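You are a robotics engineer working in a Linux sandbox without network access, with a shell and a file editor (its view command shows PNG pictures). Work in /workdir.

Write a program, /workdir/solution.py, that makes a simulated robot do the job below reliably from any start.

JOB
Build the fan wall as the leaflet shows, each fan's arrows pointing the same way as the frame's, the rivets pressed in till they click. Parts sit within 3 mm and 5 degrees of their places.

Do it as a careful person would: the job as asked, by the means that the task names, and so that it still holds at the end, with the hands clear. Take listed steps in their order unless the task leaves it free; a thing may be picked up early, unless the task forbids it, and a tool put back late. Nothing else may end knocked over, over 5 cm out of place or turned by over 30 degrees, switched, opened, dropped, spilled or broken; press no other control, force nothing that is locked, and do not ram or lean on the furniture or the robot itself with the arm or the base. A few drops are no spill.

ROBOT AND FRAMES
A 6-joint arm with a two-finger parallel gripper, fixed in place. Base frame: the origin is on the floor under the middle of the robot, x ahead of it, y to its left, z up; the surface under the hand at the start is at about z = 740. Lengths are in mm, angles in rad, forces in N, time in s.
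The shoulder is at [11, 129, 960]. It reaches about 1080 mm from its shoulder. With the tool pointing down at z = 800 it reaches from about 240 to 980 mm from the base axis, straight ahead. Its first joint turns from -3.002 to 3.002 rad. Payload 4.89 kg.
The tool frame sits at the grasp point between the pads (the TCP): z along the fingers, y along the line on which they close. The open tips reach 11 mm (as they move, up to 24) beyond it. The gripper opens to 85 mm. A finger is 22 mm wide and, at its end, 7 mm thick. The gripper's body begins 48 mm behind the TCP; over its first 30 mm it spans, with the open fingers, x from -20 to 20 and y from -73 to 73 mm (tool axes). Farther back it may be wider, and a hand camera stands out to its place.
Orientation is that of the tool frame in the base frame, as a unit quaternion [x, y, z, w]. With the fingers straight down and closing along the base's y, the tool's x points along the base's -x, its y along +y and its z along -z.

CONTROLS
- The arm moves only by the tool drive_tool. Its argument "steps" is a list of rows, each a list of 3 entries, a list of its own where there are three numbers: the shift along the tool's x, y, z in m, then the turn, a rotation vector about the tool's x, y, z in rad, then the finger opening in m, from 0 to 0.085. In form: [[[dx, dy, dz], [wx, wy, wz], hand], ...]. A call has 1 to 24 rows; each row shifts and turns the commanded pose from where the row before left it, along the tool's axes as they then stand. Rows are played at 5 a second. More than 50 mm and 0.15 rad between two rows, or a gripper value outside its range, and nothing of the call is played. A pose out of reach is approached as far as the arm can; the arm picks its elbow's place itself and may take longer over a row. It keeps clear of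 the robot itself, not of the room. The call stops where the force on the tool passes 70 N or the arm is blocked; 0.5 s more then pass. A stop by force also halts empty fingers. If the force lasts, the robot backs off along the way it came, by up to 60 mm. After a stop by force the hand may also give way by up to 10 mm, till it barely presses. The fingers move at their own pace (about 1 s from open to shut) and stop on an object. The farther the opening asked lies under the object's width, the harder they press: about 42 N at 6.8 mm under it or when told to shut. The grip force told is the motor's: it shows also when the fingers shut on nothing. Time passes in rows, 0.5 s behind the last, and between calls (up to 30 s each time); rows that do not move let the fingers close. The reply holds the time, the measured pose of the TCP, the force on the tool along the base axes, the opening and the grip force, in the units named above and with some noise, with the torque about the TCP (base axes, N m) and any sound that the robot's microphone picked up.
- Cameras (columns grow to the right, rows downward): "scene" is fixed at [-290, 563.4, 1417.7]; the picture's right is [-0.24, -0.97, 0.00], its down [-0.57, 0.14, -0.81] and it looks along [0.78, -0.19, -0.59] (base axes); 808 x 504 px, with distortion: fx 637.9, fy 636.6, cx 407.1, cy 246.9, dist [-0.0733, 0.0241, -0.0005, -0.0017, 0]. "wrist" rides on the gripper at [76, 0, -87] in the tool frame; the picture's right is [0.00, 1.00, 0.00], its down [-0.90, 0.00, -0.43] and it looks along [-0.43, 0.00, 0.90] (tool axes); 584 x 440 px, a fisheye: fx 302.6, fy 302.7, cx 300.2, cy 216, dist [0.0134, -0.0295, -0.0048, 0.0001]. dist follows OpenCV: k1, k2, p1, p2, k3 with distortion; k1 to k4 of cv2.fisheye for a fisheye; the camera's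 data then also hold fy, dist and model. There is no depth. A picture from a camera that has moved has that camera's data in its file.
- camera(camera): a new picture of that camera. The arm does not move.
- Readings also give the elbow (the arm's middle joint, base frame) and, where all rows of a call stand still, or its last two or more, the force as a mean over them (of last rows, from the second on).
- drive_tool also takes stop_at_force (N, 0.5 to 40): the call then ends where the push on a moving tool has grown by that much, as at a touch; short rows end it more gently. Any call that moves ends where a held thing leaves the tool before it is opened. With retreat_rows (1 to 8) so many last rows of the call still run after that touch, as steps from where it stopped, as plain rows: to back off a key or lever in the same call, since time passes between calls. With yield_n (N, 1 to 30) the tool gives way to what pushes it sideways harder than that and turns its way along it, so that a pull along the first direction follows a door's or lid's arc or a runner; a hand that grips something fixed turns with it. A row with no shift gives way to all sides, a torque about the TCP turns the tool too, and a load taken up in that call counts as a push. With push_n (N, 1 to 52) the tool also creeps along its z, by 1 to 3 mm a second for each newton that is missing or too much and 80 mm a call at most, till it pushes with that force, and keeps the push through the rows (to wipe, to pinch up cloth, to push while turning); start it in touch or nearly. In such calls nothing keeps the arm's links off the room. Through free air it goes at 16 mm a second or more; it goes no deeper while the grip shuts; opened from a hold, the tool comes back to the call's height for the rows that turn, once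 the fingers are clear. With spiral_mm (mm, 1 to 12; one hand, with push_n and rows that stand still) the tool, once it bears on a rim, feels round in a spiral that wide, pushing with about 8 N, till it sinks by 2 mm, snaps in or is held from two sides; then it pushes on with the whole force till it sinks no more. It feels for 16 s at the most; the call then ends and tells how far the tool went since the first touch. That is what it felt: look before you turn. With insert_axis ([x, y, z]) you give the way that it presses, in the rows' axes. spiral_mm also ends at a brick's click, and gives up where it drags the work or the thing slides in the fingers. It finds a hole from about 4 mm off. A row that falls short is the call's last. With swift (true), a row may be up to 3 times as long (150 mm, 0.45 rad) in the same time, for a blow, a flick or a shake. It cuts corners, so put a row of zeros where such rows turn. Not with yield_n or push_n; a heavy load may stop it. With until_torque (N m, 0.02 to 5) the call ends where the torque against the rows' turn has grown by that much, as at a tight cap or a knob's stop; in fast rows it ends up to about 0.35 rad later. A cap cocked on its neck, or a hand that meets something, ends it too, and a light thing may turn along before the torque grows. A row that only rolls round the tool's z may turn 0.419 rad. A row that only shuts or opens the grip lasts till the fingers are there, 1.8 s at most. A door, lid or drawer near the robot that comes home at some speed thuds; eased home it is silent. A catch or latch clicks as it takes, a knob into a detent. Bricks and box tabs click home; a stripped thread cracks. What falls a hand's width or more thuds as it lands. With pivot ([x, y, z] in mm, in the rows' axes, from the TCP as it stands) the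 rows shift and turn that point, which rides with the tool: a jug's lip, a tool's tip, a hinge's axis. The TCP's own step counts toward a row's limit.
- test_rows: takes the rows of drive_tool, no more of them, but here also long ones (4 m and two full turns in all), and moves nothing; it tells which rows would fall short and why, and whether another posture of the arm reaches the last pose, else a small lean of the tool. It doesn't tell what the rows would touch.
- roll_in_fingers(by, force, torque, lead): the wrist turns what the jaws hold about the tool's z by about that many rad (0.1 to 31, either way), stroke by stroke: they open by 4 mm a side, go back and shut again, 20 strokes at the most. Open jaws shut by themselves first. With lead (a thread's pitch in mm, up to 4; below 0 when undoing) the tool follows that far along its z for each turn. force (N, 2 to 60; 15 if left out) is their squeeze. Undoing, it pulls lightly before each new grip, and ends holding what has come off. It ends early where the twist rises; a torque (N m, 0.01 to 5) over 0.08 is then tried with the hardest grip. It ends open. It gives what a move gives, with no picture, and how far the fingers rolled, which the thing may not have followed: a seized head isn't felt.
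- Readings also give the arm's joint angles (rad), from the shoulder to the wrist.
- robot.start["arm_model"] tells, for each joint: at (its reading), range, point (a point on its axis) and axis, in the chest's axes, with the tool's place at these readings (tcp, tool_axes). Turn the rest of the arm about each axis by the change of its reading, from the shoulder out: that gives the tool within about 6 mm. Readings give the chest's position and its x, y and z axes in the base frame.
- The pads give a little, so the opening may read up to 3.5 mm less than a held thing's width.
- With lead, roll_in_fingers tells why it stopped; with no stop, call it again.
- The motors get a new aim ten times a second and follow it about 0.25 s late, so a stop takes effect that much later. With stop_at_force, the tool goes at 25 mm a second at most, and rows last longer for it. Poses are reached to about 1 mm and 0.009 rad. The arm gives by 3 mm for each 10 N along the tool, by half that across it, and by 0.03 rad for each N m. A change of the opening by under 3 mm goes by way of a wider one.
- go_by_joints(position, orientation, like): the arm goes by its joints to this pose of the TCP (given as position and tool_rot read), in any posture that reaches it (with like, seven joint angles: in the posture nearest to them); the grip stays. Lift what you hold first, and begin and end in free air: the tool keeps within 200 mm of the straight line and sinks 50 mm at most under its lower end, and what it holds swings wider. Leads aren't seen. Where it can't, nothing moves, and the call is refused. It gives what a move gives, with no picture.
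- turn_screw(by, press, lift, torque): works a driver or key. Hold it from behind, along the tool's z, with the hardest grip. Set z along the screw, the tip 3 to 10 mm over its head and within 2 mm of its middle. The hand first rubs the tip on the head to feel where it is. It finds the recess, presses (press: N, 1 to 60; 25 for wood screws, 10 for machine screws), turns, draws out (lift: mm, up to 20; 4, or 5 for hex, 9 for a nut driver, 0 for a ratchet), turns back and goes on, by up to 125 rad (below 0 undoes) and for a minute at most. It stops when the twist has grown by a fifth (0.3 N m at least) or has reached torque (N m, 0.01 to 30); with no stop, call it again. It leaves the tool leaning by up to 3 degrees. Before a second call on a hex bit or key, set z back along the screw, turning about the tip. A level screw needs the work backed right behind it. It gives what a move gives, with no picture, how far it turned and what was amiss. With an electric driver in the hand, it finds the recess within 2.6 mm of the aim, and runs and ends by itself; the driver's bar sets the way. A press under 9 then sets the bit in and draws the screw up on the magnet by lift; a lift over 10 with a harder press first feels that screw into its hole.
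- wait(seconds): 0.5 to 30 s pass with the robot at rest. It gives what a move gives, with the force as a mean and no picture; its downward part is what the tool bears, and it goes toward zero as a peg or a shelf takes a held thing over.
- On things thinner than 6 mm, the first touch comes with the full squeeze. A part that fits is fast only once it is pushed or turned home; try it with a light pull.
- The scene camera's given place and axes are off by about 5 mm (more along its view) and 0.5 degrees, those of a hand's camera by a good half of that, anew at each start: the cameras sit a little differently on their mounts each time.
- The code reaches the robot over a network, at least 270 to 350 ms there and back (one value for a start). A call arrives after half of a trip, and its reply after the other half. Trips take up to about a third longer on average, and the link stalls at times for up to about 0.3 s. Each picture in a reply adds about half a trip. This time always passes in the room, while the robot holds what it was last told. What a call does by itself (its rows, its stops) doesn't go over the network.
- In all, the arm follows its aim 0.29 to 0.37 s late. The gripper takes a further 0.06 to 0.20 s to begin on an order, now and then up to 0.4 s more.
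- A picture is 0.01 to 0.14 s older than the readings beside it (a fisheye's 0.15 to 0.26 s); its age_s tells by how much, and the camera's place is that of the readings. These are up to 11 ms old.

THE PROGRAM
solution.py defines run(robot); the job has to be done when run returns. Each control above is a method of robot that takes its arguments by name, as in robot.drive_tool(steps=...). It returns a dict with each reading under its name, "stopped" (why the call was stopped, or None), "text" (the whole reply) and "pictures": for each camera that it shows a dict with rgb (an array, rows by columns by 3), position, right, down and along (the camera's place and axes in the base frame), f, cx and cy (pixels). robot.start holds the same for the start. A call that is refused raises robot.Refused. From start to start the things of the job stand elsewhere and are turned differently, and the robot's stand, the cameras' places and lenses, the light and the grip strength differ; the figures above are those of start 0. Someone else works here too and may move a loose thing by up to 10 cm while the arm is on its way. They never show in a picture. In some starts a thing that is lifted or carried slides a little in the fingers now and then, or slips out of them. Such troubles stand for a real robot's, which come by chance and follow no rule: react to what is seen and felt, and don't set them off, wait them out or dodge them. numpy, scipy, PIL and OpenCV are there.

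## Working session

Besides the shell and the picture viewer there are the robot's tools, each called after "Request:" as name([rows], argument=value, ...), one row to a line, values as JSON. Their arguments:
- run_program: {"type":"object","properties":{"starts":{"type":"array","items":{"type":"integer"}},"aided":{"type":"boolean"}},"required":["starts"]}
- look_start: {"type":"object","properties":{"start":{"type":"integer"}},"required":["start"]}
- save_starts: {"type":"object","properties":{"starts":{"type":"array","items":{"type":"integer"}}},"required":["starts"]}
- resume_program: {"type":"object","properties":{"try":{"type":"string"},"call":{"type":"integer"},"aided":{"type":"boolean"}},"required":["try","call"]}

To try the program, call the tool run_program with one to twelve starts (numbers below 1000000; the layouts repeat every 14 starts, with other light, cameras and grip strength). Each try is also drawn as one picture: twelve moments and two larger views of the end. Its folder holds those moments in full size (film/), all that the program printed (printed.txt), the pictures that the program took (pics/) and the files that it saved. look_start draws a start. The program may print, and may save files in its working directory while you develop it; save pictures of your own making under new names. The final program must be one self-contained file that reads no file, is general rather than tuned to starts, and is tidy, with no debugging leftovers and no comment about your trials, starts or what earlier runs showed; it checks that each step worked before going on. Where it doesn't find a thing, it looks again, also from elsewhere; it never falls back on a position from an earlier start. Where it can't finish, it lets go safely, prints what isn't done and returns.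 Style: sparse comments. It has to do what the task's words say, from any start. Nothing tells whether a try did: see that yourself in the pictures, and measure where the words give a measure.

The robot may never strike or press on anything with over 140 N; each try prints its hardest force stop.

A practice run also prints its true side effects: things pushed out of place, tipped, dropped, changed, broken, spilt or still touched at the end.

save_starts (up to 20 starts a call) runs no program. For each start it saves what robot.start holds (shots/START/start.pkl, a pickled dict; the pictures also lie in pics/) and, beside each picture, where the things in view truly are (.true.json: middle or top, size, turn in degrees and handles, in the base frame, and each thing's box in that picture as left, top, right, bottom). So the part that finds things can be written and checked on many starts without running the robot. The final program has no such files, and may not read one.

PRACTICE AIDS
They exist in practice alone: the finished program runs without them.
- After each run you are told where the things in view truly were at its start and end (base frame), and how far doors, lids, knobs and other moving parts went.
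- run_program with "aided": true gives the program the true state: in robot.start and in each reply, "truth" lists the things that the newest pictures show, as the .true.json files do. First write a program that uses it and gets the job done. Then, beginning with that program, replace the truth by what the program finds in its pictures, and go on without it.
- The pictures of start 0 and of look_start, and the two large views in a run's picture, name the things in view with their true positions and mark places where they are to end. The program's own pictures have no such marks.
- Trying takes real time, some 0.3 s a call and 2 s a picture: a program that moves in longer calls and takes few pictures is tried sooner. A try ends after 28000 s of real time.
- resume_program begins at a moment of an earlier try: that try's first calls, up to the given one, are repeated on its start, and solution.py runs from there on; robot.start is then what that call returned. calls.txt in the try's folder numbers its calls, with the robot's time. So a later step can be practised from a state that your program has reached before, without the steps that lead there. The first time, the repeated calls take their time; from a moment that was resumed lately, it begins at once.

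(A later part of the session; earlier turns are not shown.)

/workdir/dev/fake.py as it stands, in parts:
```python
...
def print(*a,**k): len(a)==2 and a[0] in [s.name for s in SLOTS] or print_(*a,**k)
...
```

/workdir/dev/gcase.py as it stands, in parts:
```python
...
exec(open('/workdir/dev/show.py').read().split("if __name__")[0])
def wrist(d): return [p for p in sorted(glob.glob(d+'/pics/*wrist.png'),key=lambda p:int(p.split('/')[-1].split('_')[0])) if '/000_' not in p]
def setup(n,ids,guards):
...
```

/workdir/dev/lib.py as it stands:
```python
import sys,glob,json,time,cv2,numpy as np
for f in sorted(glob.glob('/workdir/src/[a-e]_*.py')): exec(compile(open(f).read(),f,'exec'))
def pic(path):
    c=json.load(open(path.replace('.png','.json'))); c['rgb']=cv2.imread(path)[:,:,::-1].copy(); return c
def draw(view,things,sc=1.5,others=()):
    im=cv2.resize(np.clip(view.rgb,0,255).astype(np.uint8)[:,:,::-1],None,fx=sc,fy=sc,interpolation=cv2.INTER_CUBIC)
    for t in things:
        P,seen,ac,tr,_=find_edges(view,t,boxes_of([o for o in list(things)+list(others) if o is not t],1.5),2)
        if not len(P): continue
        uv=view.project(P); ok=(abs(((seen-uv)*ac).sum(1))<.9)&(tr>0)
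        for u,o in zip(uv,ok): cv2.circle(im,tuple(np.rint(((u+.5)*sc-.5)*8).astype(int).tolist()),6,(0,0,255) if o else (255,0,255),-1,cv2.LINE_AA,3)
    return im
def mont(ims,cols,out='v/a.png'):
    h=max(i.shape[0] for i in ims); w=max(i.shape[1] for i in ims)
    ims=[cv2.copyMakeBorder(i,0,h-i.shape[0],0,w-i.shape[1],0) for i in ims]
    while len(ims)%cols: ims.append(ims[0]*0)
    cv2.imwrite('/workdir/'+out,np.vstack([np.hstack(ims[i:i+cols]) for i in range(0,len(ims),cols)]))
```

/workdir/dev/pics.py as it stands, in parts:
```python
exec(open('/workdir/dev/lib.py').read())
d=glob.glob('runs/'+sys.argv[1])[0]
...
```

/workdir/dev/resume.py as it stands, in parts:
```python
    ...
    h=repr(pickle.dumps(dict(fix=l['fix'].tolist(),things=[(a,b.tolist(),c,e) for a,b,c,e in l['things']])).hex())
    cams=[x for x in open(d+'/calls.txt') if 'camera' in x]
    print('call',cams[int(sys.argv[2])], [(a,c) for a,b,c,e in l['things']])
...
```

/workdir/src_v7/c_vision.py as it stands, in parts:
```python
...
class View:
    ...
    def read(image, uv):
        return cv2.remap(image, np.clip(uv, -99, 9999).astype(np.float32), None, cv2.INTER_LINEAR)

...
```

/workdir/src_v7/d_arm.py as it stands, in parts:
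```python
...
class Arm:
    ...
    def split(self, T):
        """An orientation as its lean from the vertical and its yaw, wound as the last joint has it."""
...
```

View /workdir/runs/032_start309/film.png

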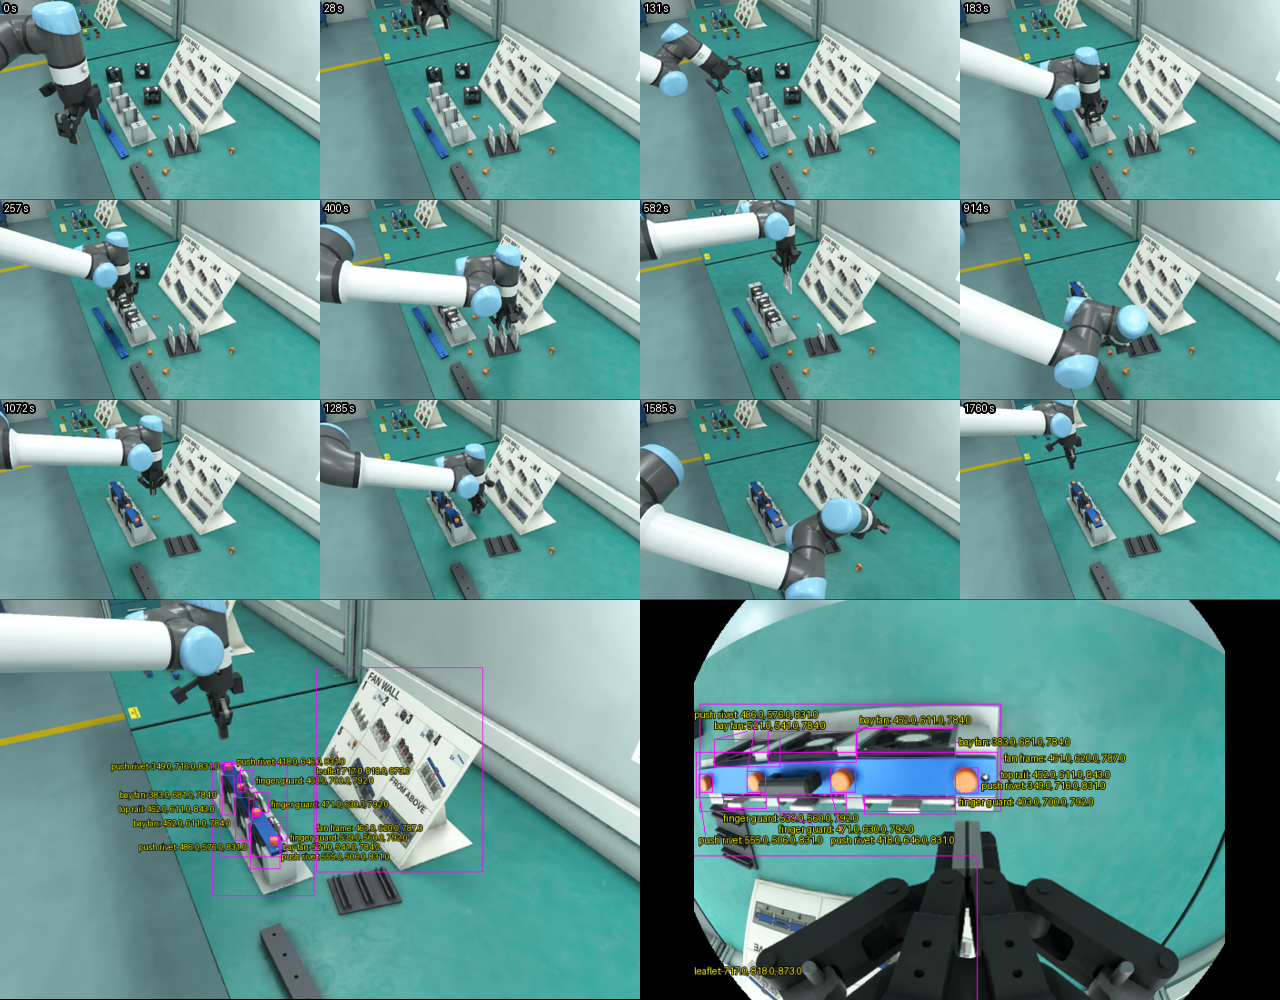

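```bash
cd /workdir; cat > /tmp/rec.py <<'EOF'
exec(open('/workdir/dev/lib.py').read())
ims=[]
for d in sorted(glob.glob('runs/03[12]_*')):
    C=[l.split() for l in open(d+'/calls.txt') if l.split() and l.split()[0].isdigit()]
    F=[p for p in sorted(glob.glob(d+'/pics/*wrist.png'),key=lambda p:int(p.split('/')[-1].split('_')[0])) if '/000_' not in p]
    cam=[i for i,c in enumerate(C) if c[3]=='camera'][1:]
    for i in range(1,len(C)):
        if float(C[i][1])-float(C[i-1][1])>9 and float(C[i][1])>140 and C[i-1][3]=='camera':
            n=sum(k<i for k in cam); ts=[round(float(C[k][1])) for k in cam[n-9:n]]
            print(d[5:],'pause %.0f at'%(float(C[i][1])-float(C[i-1][1])),C[i][1],'pic',n,ts)
            for k in (n-7,n-6,n-4):
                im=cv2.resize(cv2.imread(F[k]),None,fx=.5,fy=.5,interpolation=cv2.INTER_AREA); cv2.putText(im,'%s:%d'%(d[-3:],k+1),(3,14),0,.5,(0,255,255),1); ims.append(im)
mont(ims,6)
EOF
python /tmp/rec.py
```

```text
031_start300 pause 26 at 345.3 pic 28 [241, 251, 254, 285, 292, 298, 303, 312, 319]
031_start300 pause 10 at 851.8 pic 60 [677, 722, 738, 742, 763, 807, 820, 823, 842]
031_start300 pause 31 at 990.0 pic 68 [842, 884, 896, 900, 931, 938, 944, 952, 959]
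031_start301 pause 26 at 296.3 pic 24 [188, 201, 205, 236, 243, 248, 254, 262, 270]
031_start302 pause 36 at 652.5 pic 48 [535, 544, 558, 561, 588, 594, 601, 609, 616]
031_start305 pause 35 at 510.2 pic 42 [416, 438, 445, 450, 455, 460, 465, 470, 475]
031_start305 pause 32 at 578.0 pic 48 [465, 470, 475, 513, 519, 525, 530, 538, 546]
031_start305 pause 10 at 728.6 pic 60 [625, 632, 636, 656, 674, 684, 698, 701, 719]
031_start305 pause 13 at 1030.0 pic 78 [895, 916, 954, 970, 992, 998, 1003, 1010, 1017]
031_start305 pause 31 at 1183.8 pic 89 [1050, 1086, 1100, 1120, 1127, 1132, 1138, 1146, 1153]
031_start306 pause 15 at 917.6 pic 60 [764, 786, 834, 852, 874, 881, 887, 895, 903]
032_start308 pause 14 at 866.2 pic 58 [795, 801, 807, 819, 826, 831, 837, 845, 852]
032_start308 pause 17 at 1179.6 pic 78 [1079, 1089, 1093, 1130, 1136, 1142, 1147, 1155, 1163]
032_start309 pause 32 at 495.6 pic 35 [378, 392, 396, 428, 436, 442, 447, 456, 463]
032_start309 pause 35 at 693.4 pic 50 [585, 617, 626, 632, 637, 642, 648, 653, 659]
032_start309 pause 32 at 781.5 pic 58 [659, 699, 702, 715, 722, 727, 733, 741, 749]
032_start309 pause 33 at 1157.0 pic 82 [1018, 1066, 1078, 1090, 1096, 1102, 1108, 1116, 1124]
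032_start309 pause 15 at 1236.7 pic 90 [1124, 1163, 1175, 1187, 1194, 1200, 1206, 1214, 1222]
032_start309 pause 36 at 1417.7 pic 102 [1295, 1310, 1313, 1347, 1354, 1360, 1365, 1374, 1382]
032_start309 pause 11 at 1634.0 pic 117 [1509, 1564, 1576, 1579, 1594, 1600, 1608, 1616, 1623]
032_start311 pause 32 at 1015.7 pic 66 [880, 916, 929, 949, 955, 961, 967, 976, 983]
032_start312 pause 23 at 289.9 pic 24 [186, 198, 201, 234, 241, 246, 252, 260, 267]
```

View /workdir/v/a.png

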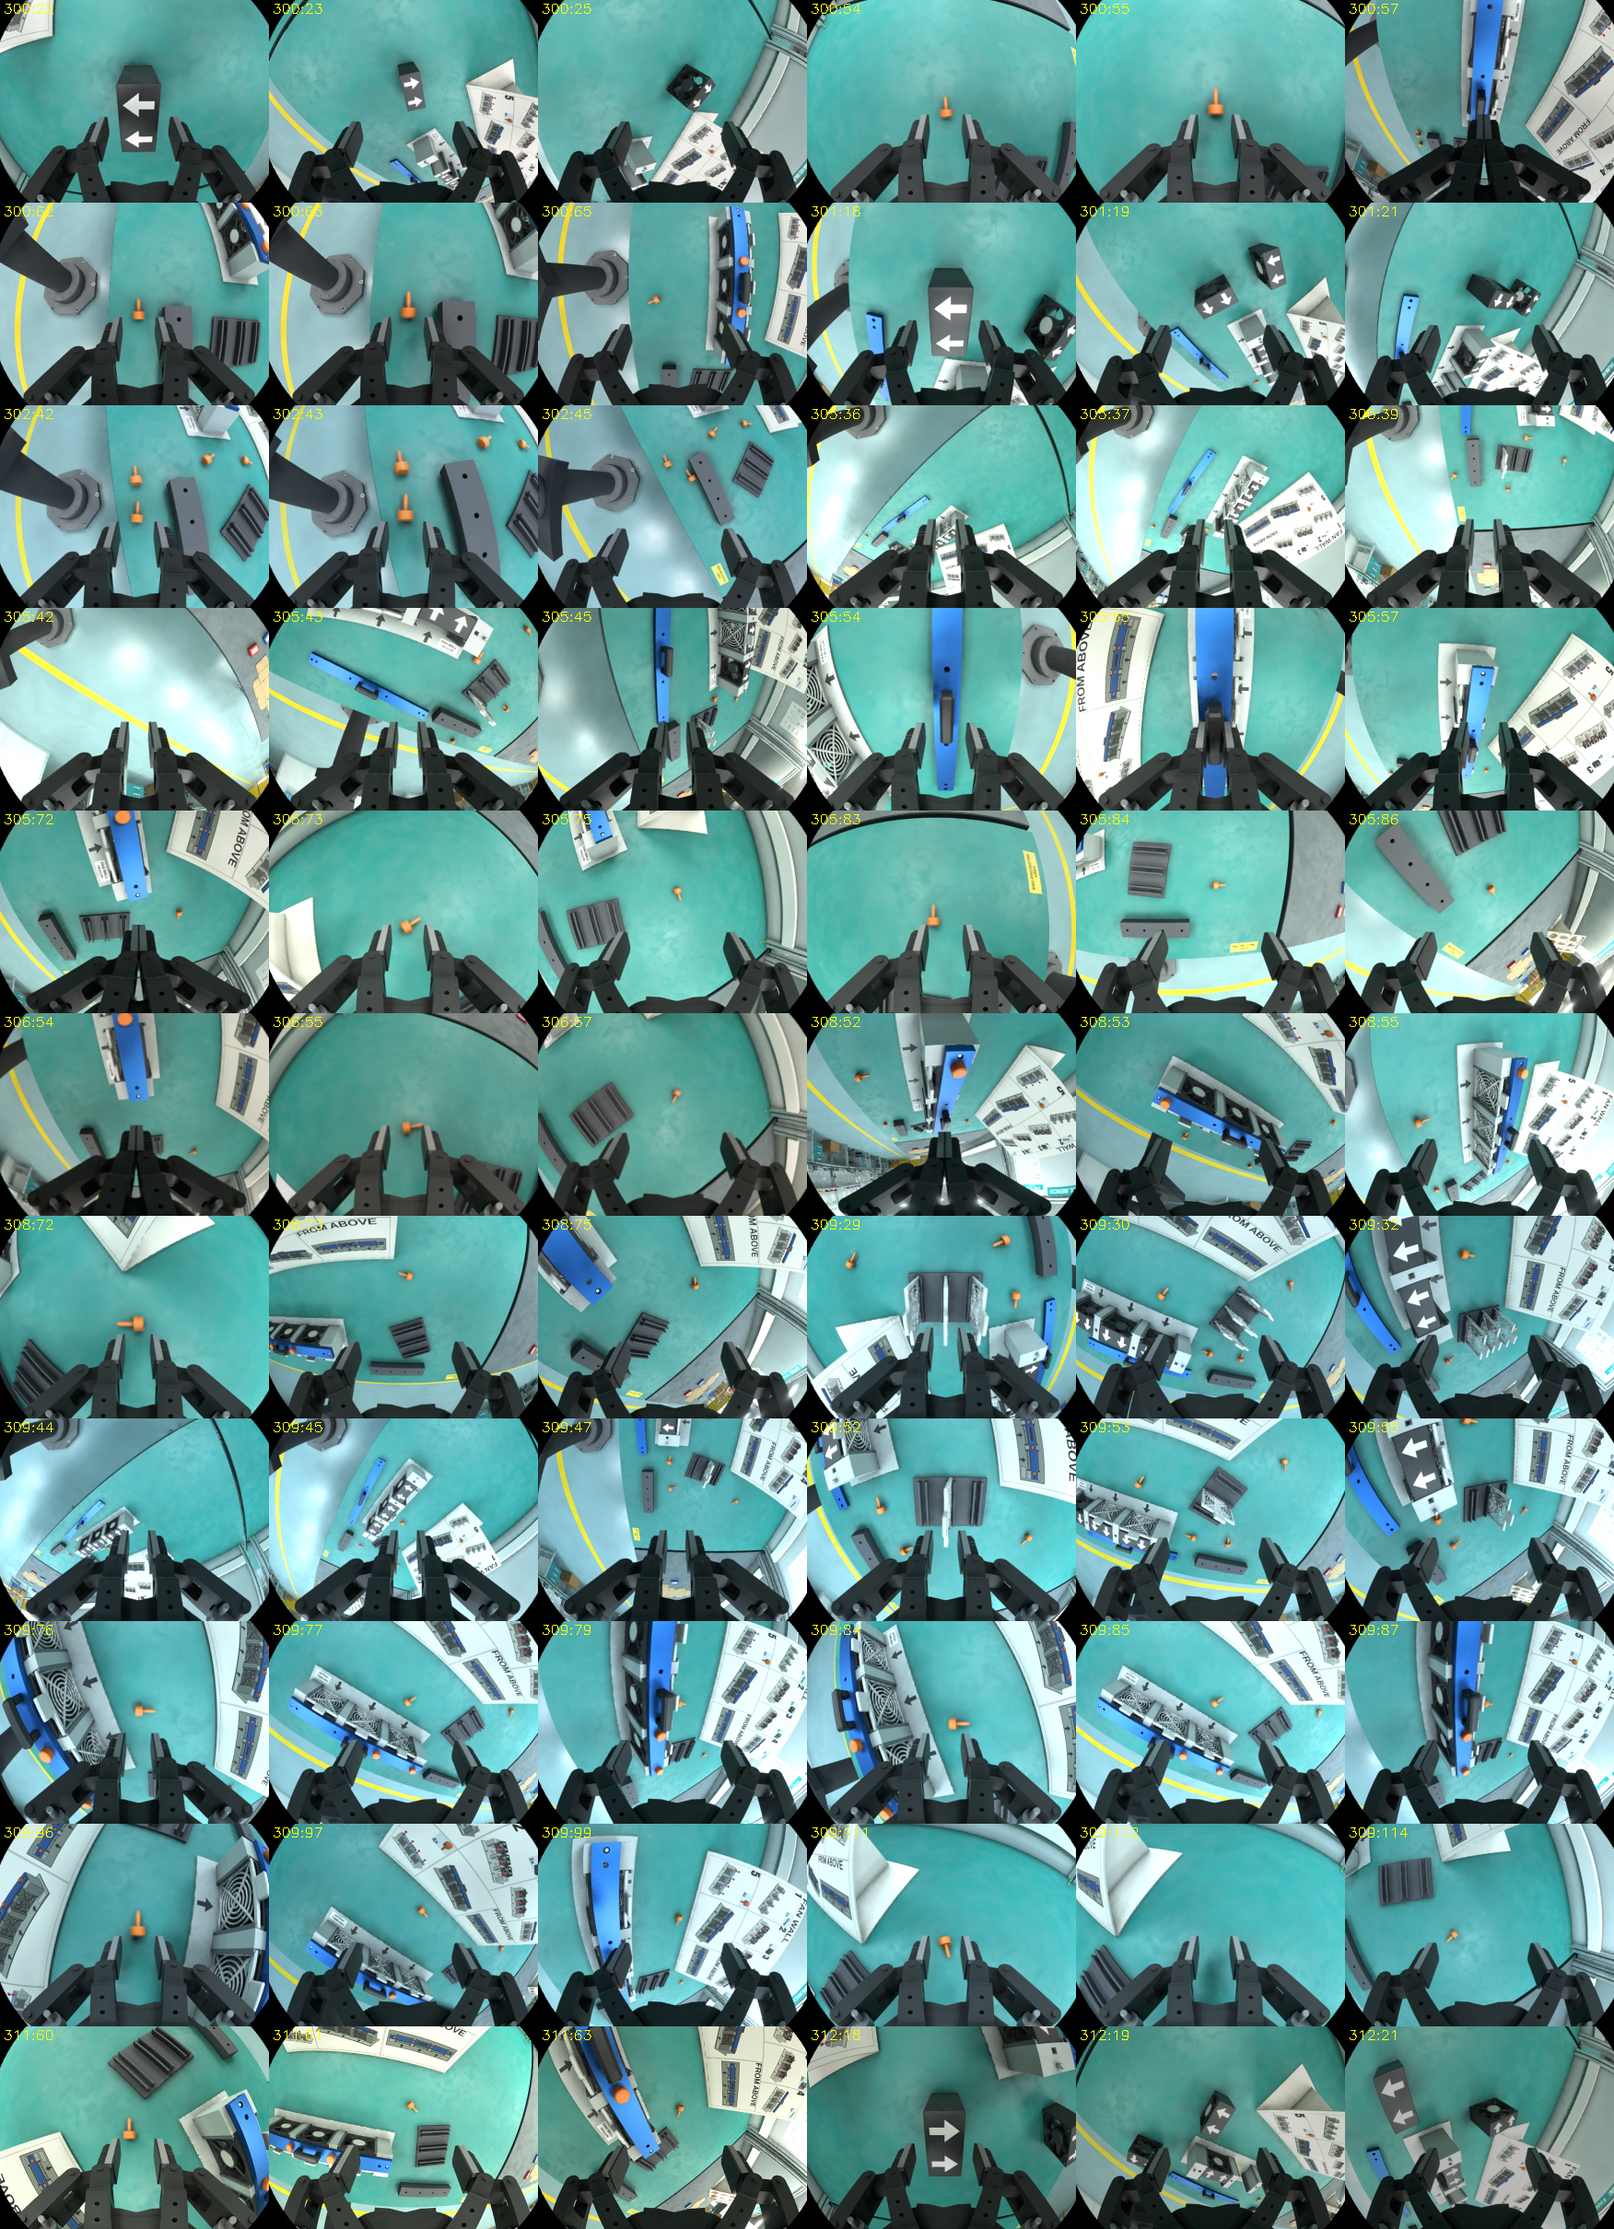

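```bash
cd /workdir; for r in runs/03[12]_*; do cmp -s solution.py $r/solution.py || echo "differs $r"; done; python - <<'EOF'
import ast,re,collections
s=open('solution.py').read(); t=ast.parse(s)
words=collections.Counter(re.findall(r'[A-Za-z_]\w*',s))
names=set()
for n in ast.walk(t):
    if isinstance(n,(ast.FunctionDef,ast.ClassDef)): names.add(n.name)
    elif isinstance(n,ast.Name) and isinstance(n.ctx,ast.Store): names.add(n.id)
    elif isinstance(n,ast.Attribute) and isinstance(n.ctx,ast.Store): names.add(n.attr)
    elif isinstance(n,ast.alias): names.add(n.asname or n.name)
print('used once:',[n for n in names if words[n]<2])
print('max line',max(map(len,s.split('\n'))),'lines',s.count('\n'))
EOF
grep -nE "open\(|pickle|json|truth|print\(|sleep" solution.py; grep -n "#" solution.py; tail -16 solution.py
python - <<'EOF'
import cv2,glob,numpy as np
ims=[]
for d in sorted(glob.glob('/workdir/runs/03[12]_*')):
    im=cv2.imread(d+'/film.png')[600:,:640]; im=cv2.resize(im,None,fx=.62,fy=.62,interpolation=cv2.INTER_AREA); cv2.putText(im,d[-3:],(3,16),0,.6,(0,255,255),2); ims.append(im)
ims+=[ims[0]*0]*2
cv2.imwrite('/workdir/v/a.png',np.vstack([np.hstack(ims[i:i+4]) for i in range(0,16,4)]))
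EOF
```

```text
used once: []
max line 120 lines 1887
1884:        print('Gave up:', error)
1887:        print('Not done:', ', '.join(slot.name for slot in left))
21:# ---------------------------------------------------------------- geometry
130:# ---------------------------------------------------------------- the things
132:# Weights of red, green and blue that are greater inside an outline than outside it.
135:# A round edge shows only as part of an outline.
306:GUARD.rows[GUARD.rows[:, 2] * abs(GUARD.rows[:, 4]) > 56, 12:15] = DARK  # the tab's top lies in the fingers' shadow
307:# Points of a guard's rings and spokes, and of the gaps between them, with their weights.
312:# Poses in the frame of a guard that leans on its front or its back.
444:# Where to feel for an opening: along the pads, where the hold is less certain, and across them.
460:    elif shape is GUARD:  # let go at a slant, with its far edge on the mat, it lies down by itself
488:# ---------------------------------------------------------------- seeing
904:# ---------------------------------------------------------------- moving
940:        if rise + 0.2 * first > 2:  # the upper arm would lean back into the robot's body
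1040:# ---------------------------------------------------------------- the bench
1379:# ---------------------------------------------------------------- the job
1381:# A seat is a part's pose in the frame; short is how far above it the fingers have to let go.
                arm.sink(TABLE, 4)
                self.let_go(self.grip.opening)
        self.held = None
        with suppress(Upset):
            self.rise()


def run(robot):
    builder, left = Builder(robot), list(SLOTS)
    try:
        builder.build(left)
    except Exception as error:
        print('Gave up:', error)
    builder.withdraw()
    if left:
        print('Not done:', ', '.join(slot.name for slot in left))
```

View /workdir/v/a.png

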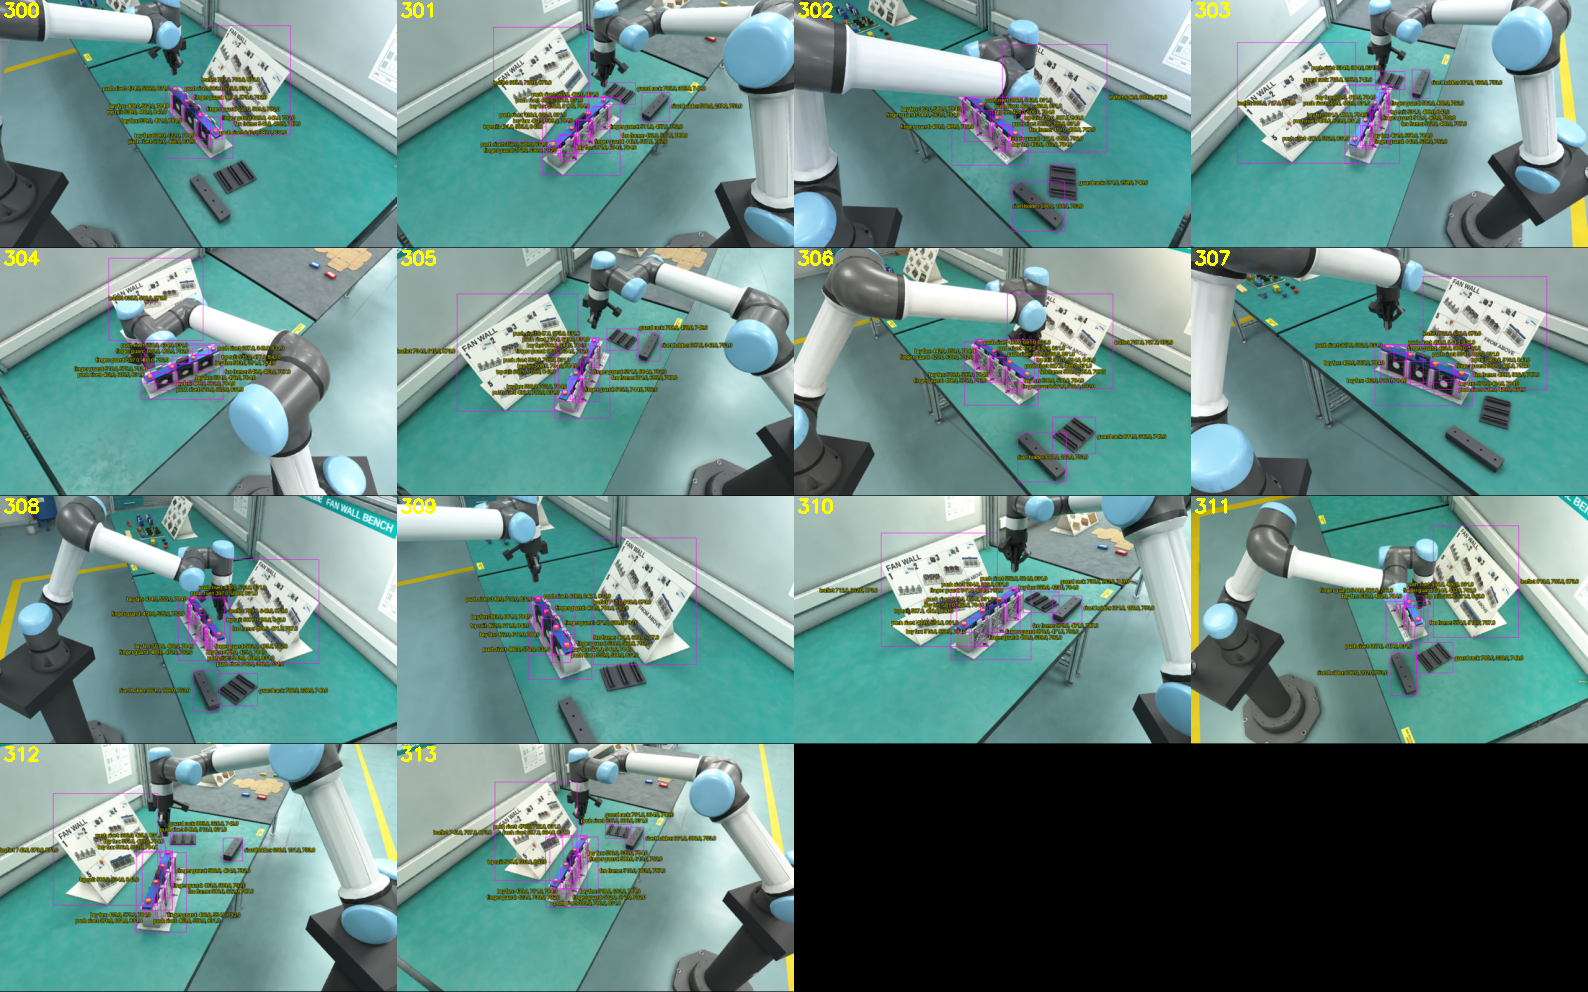

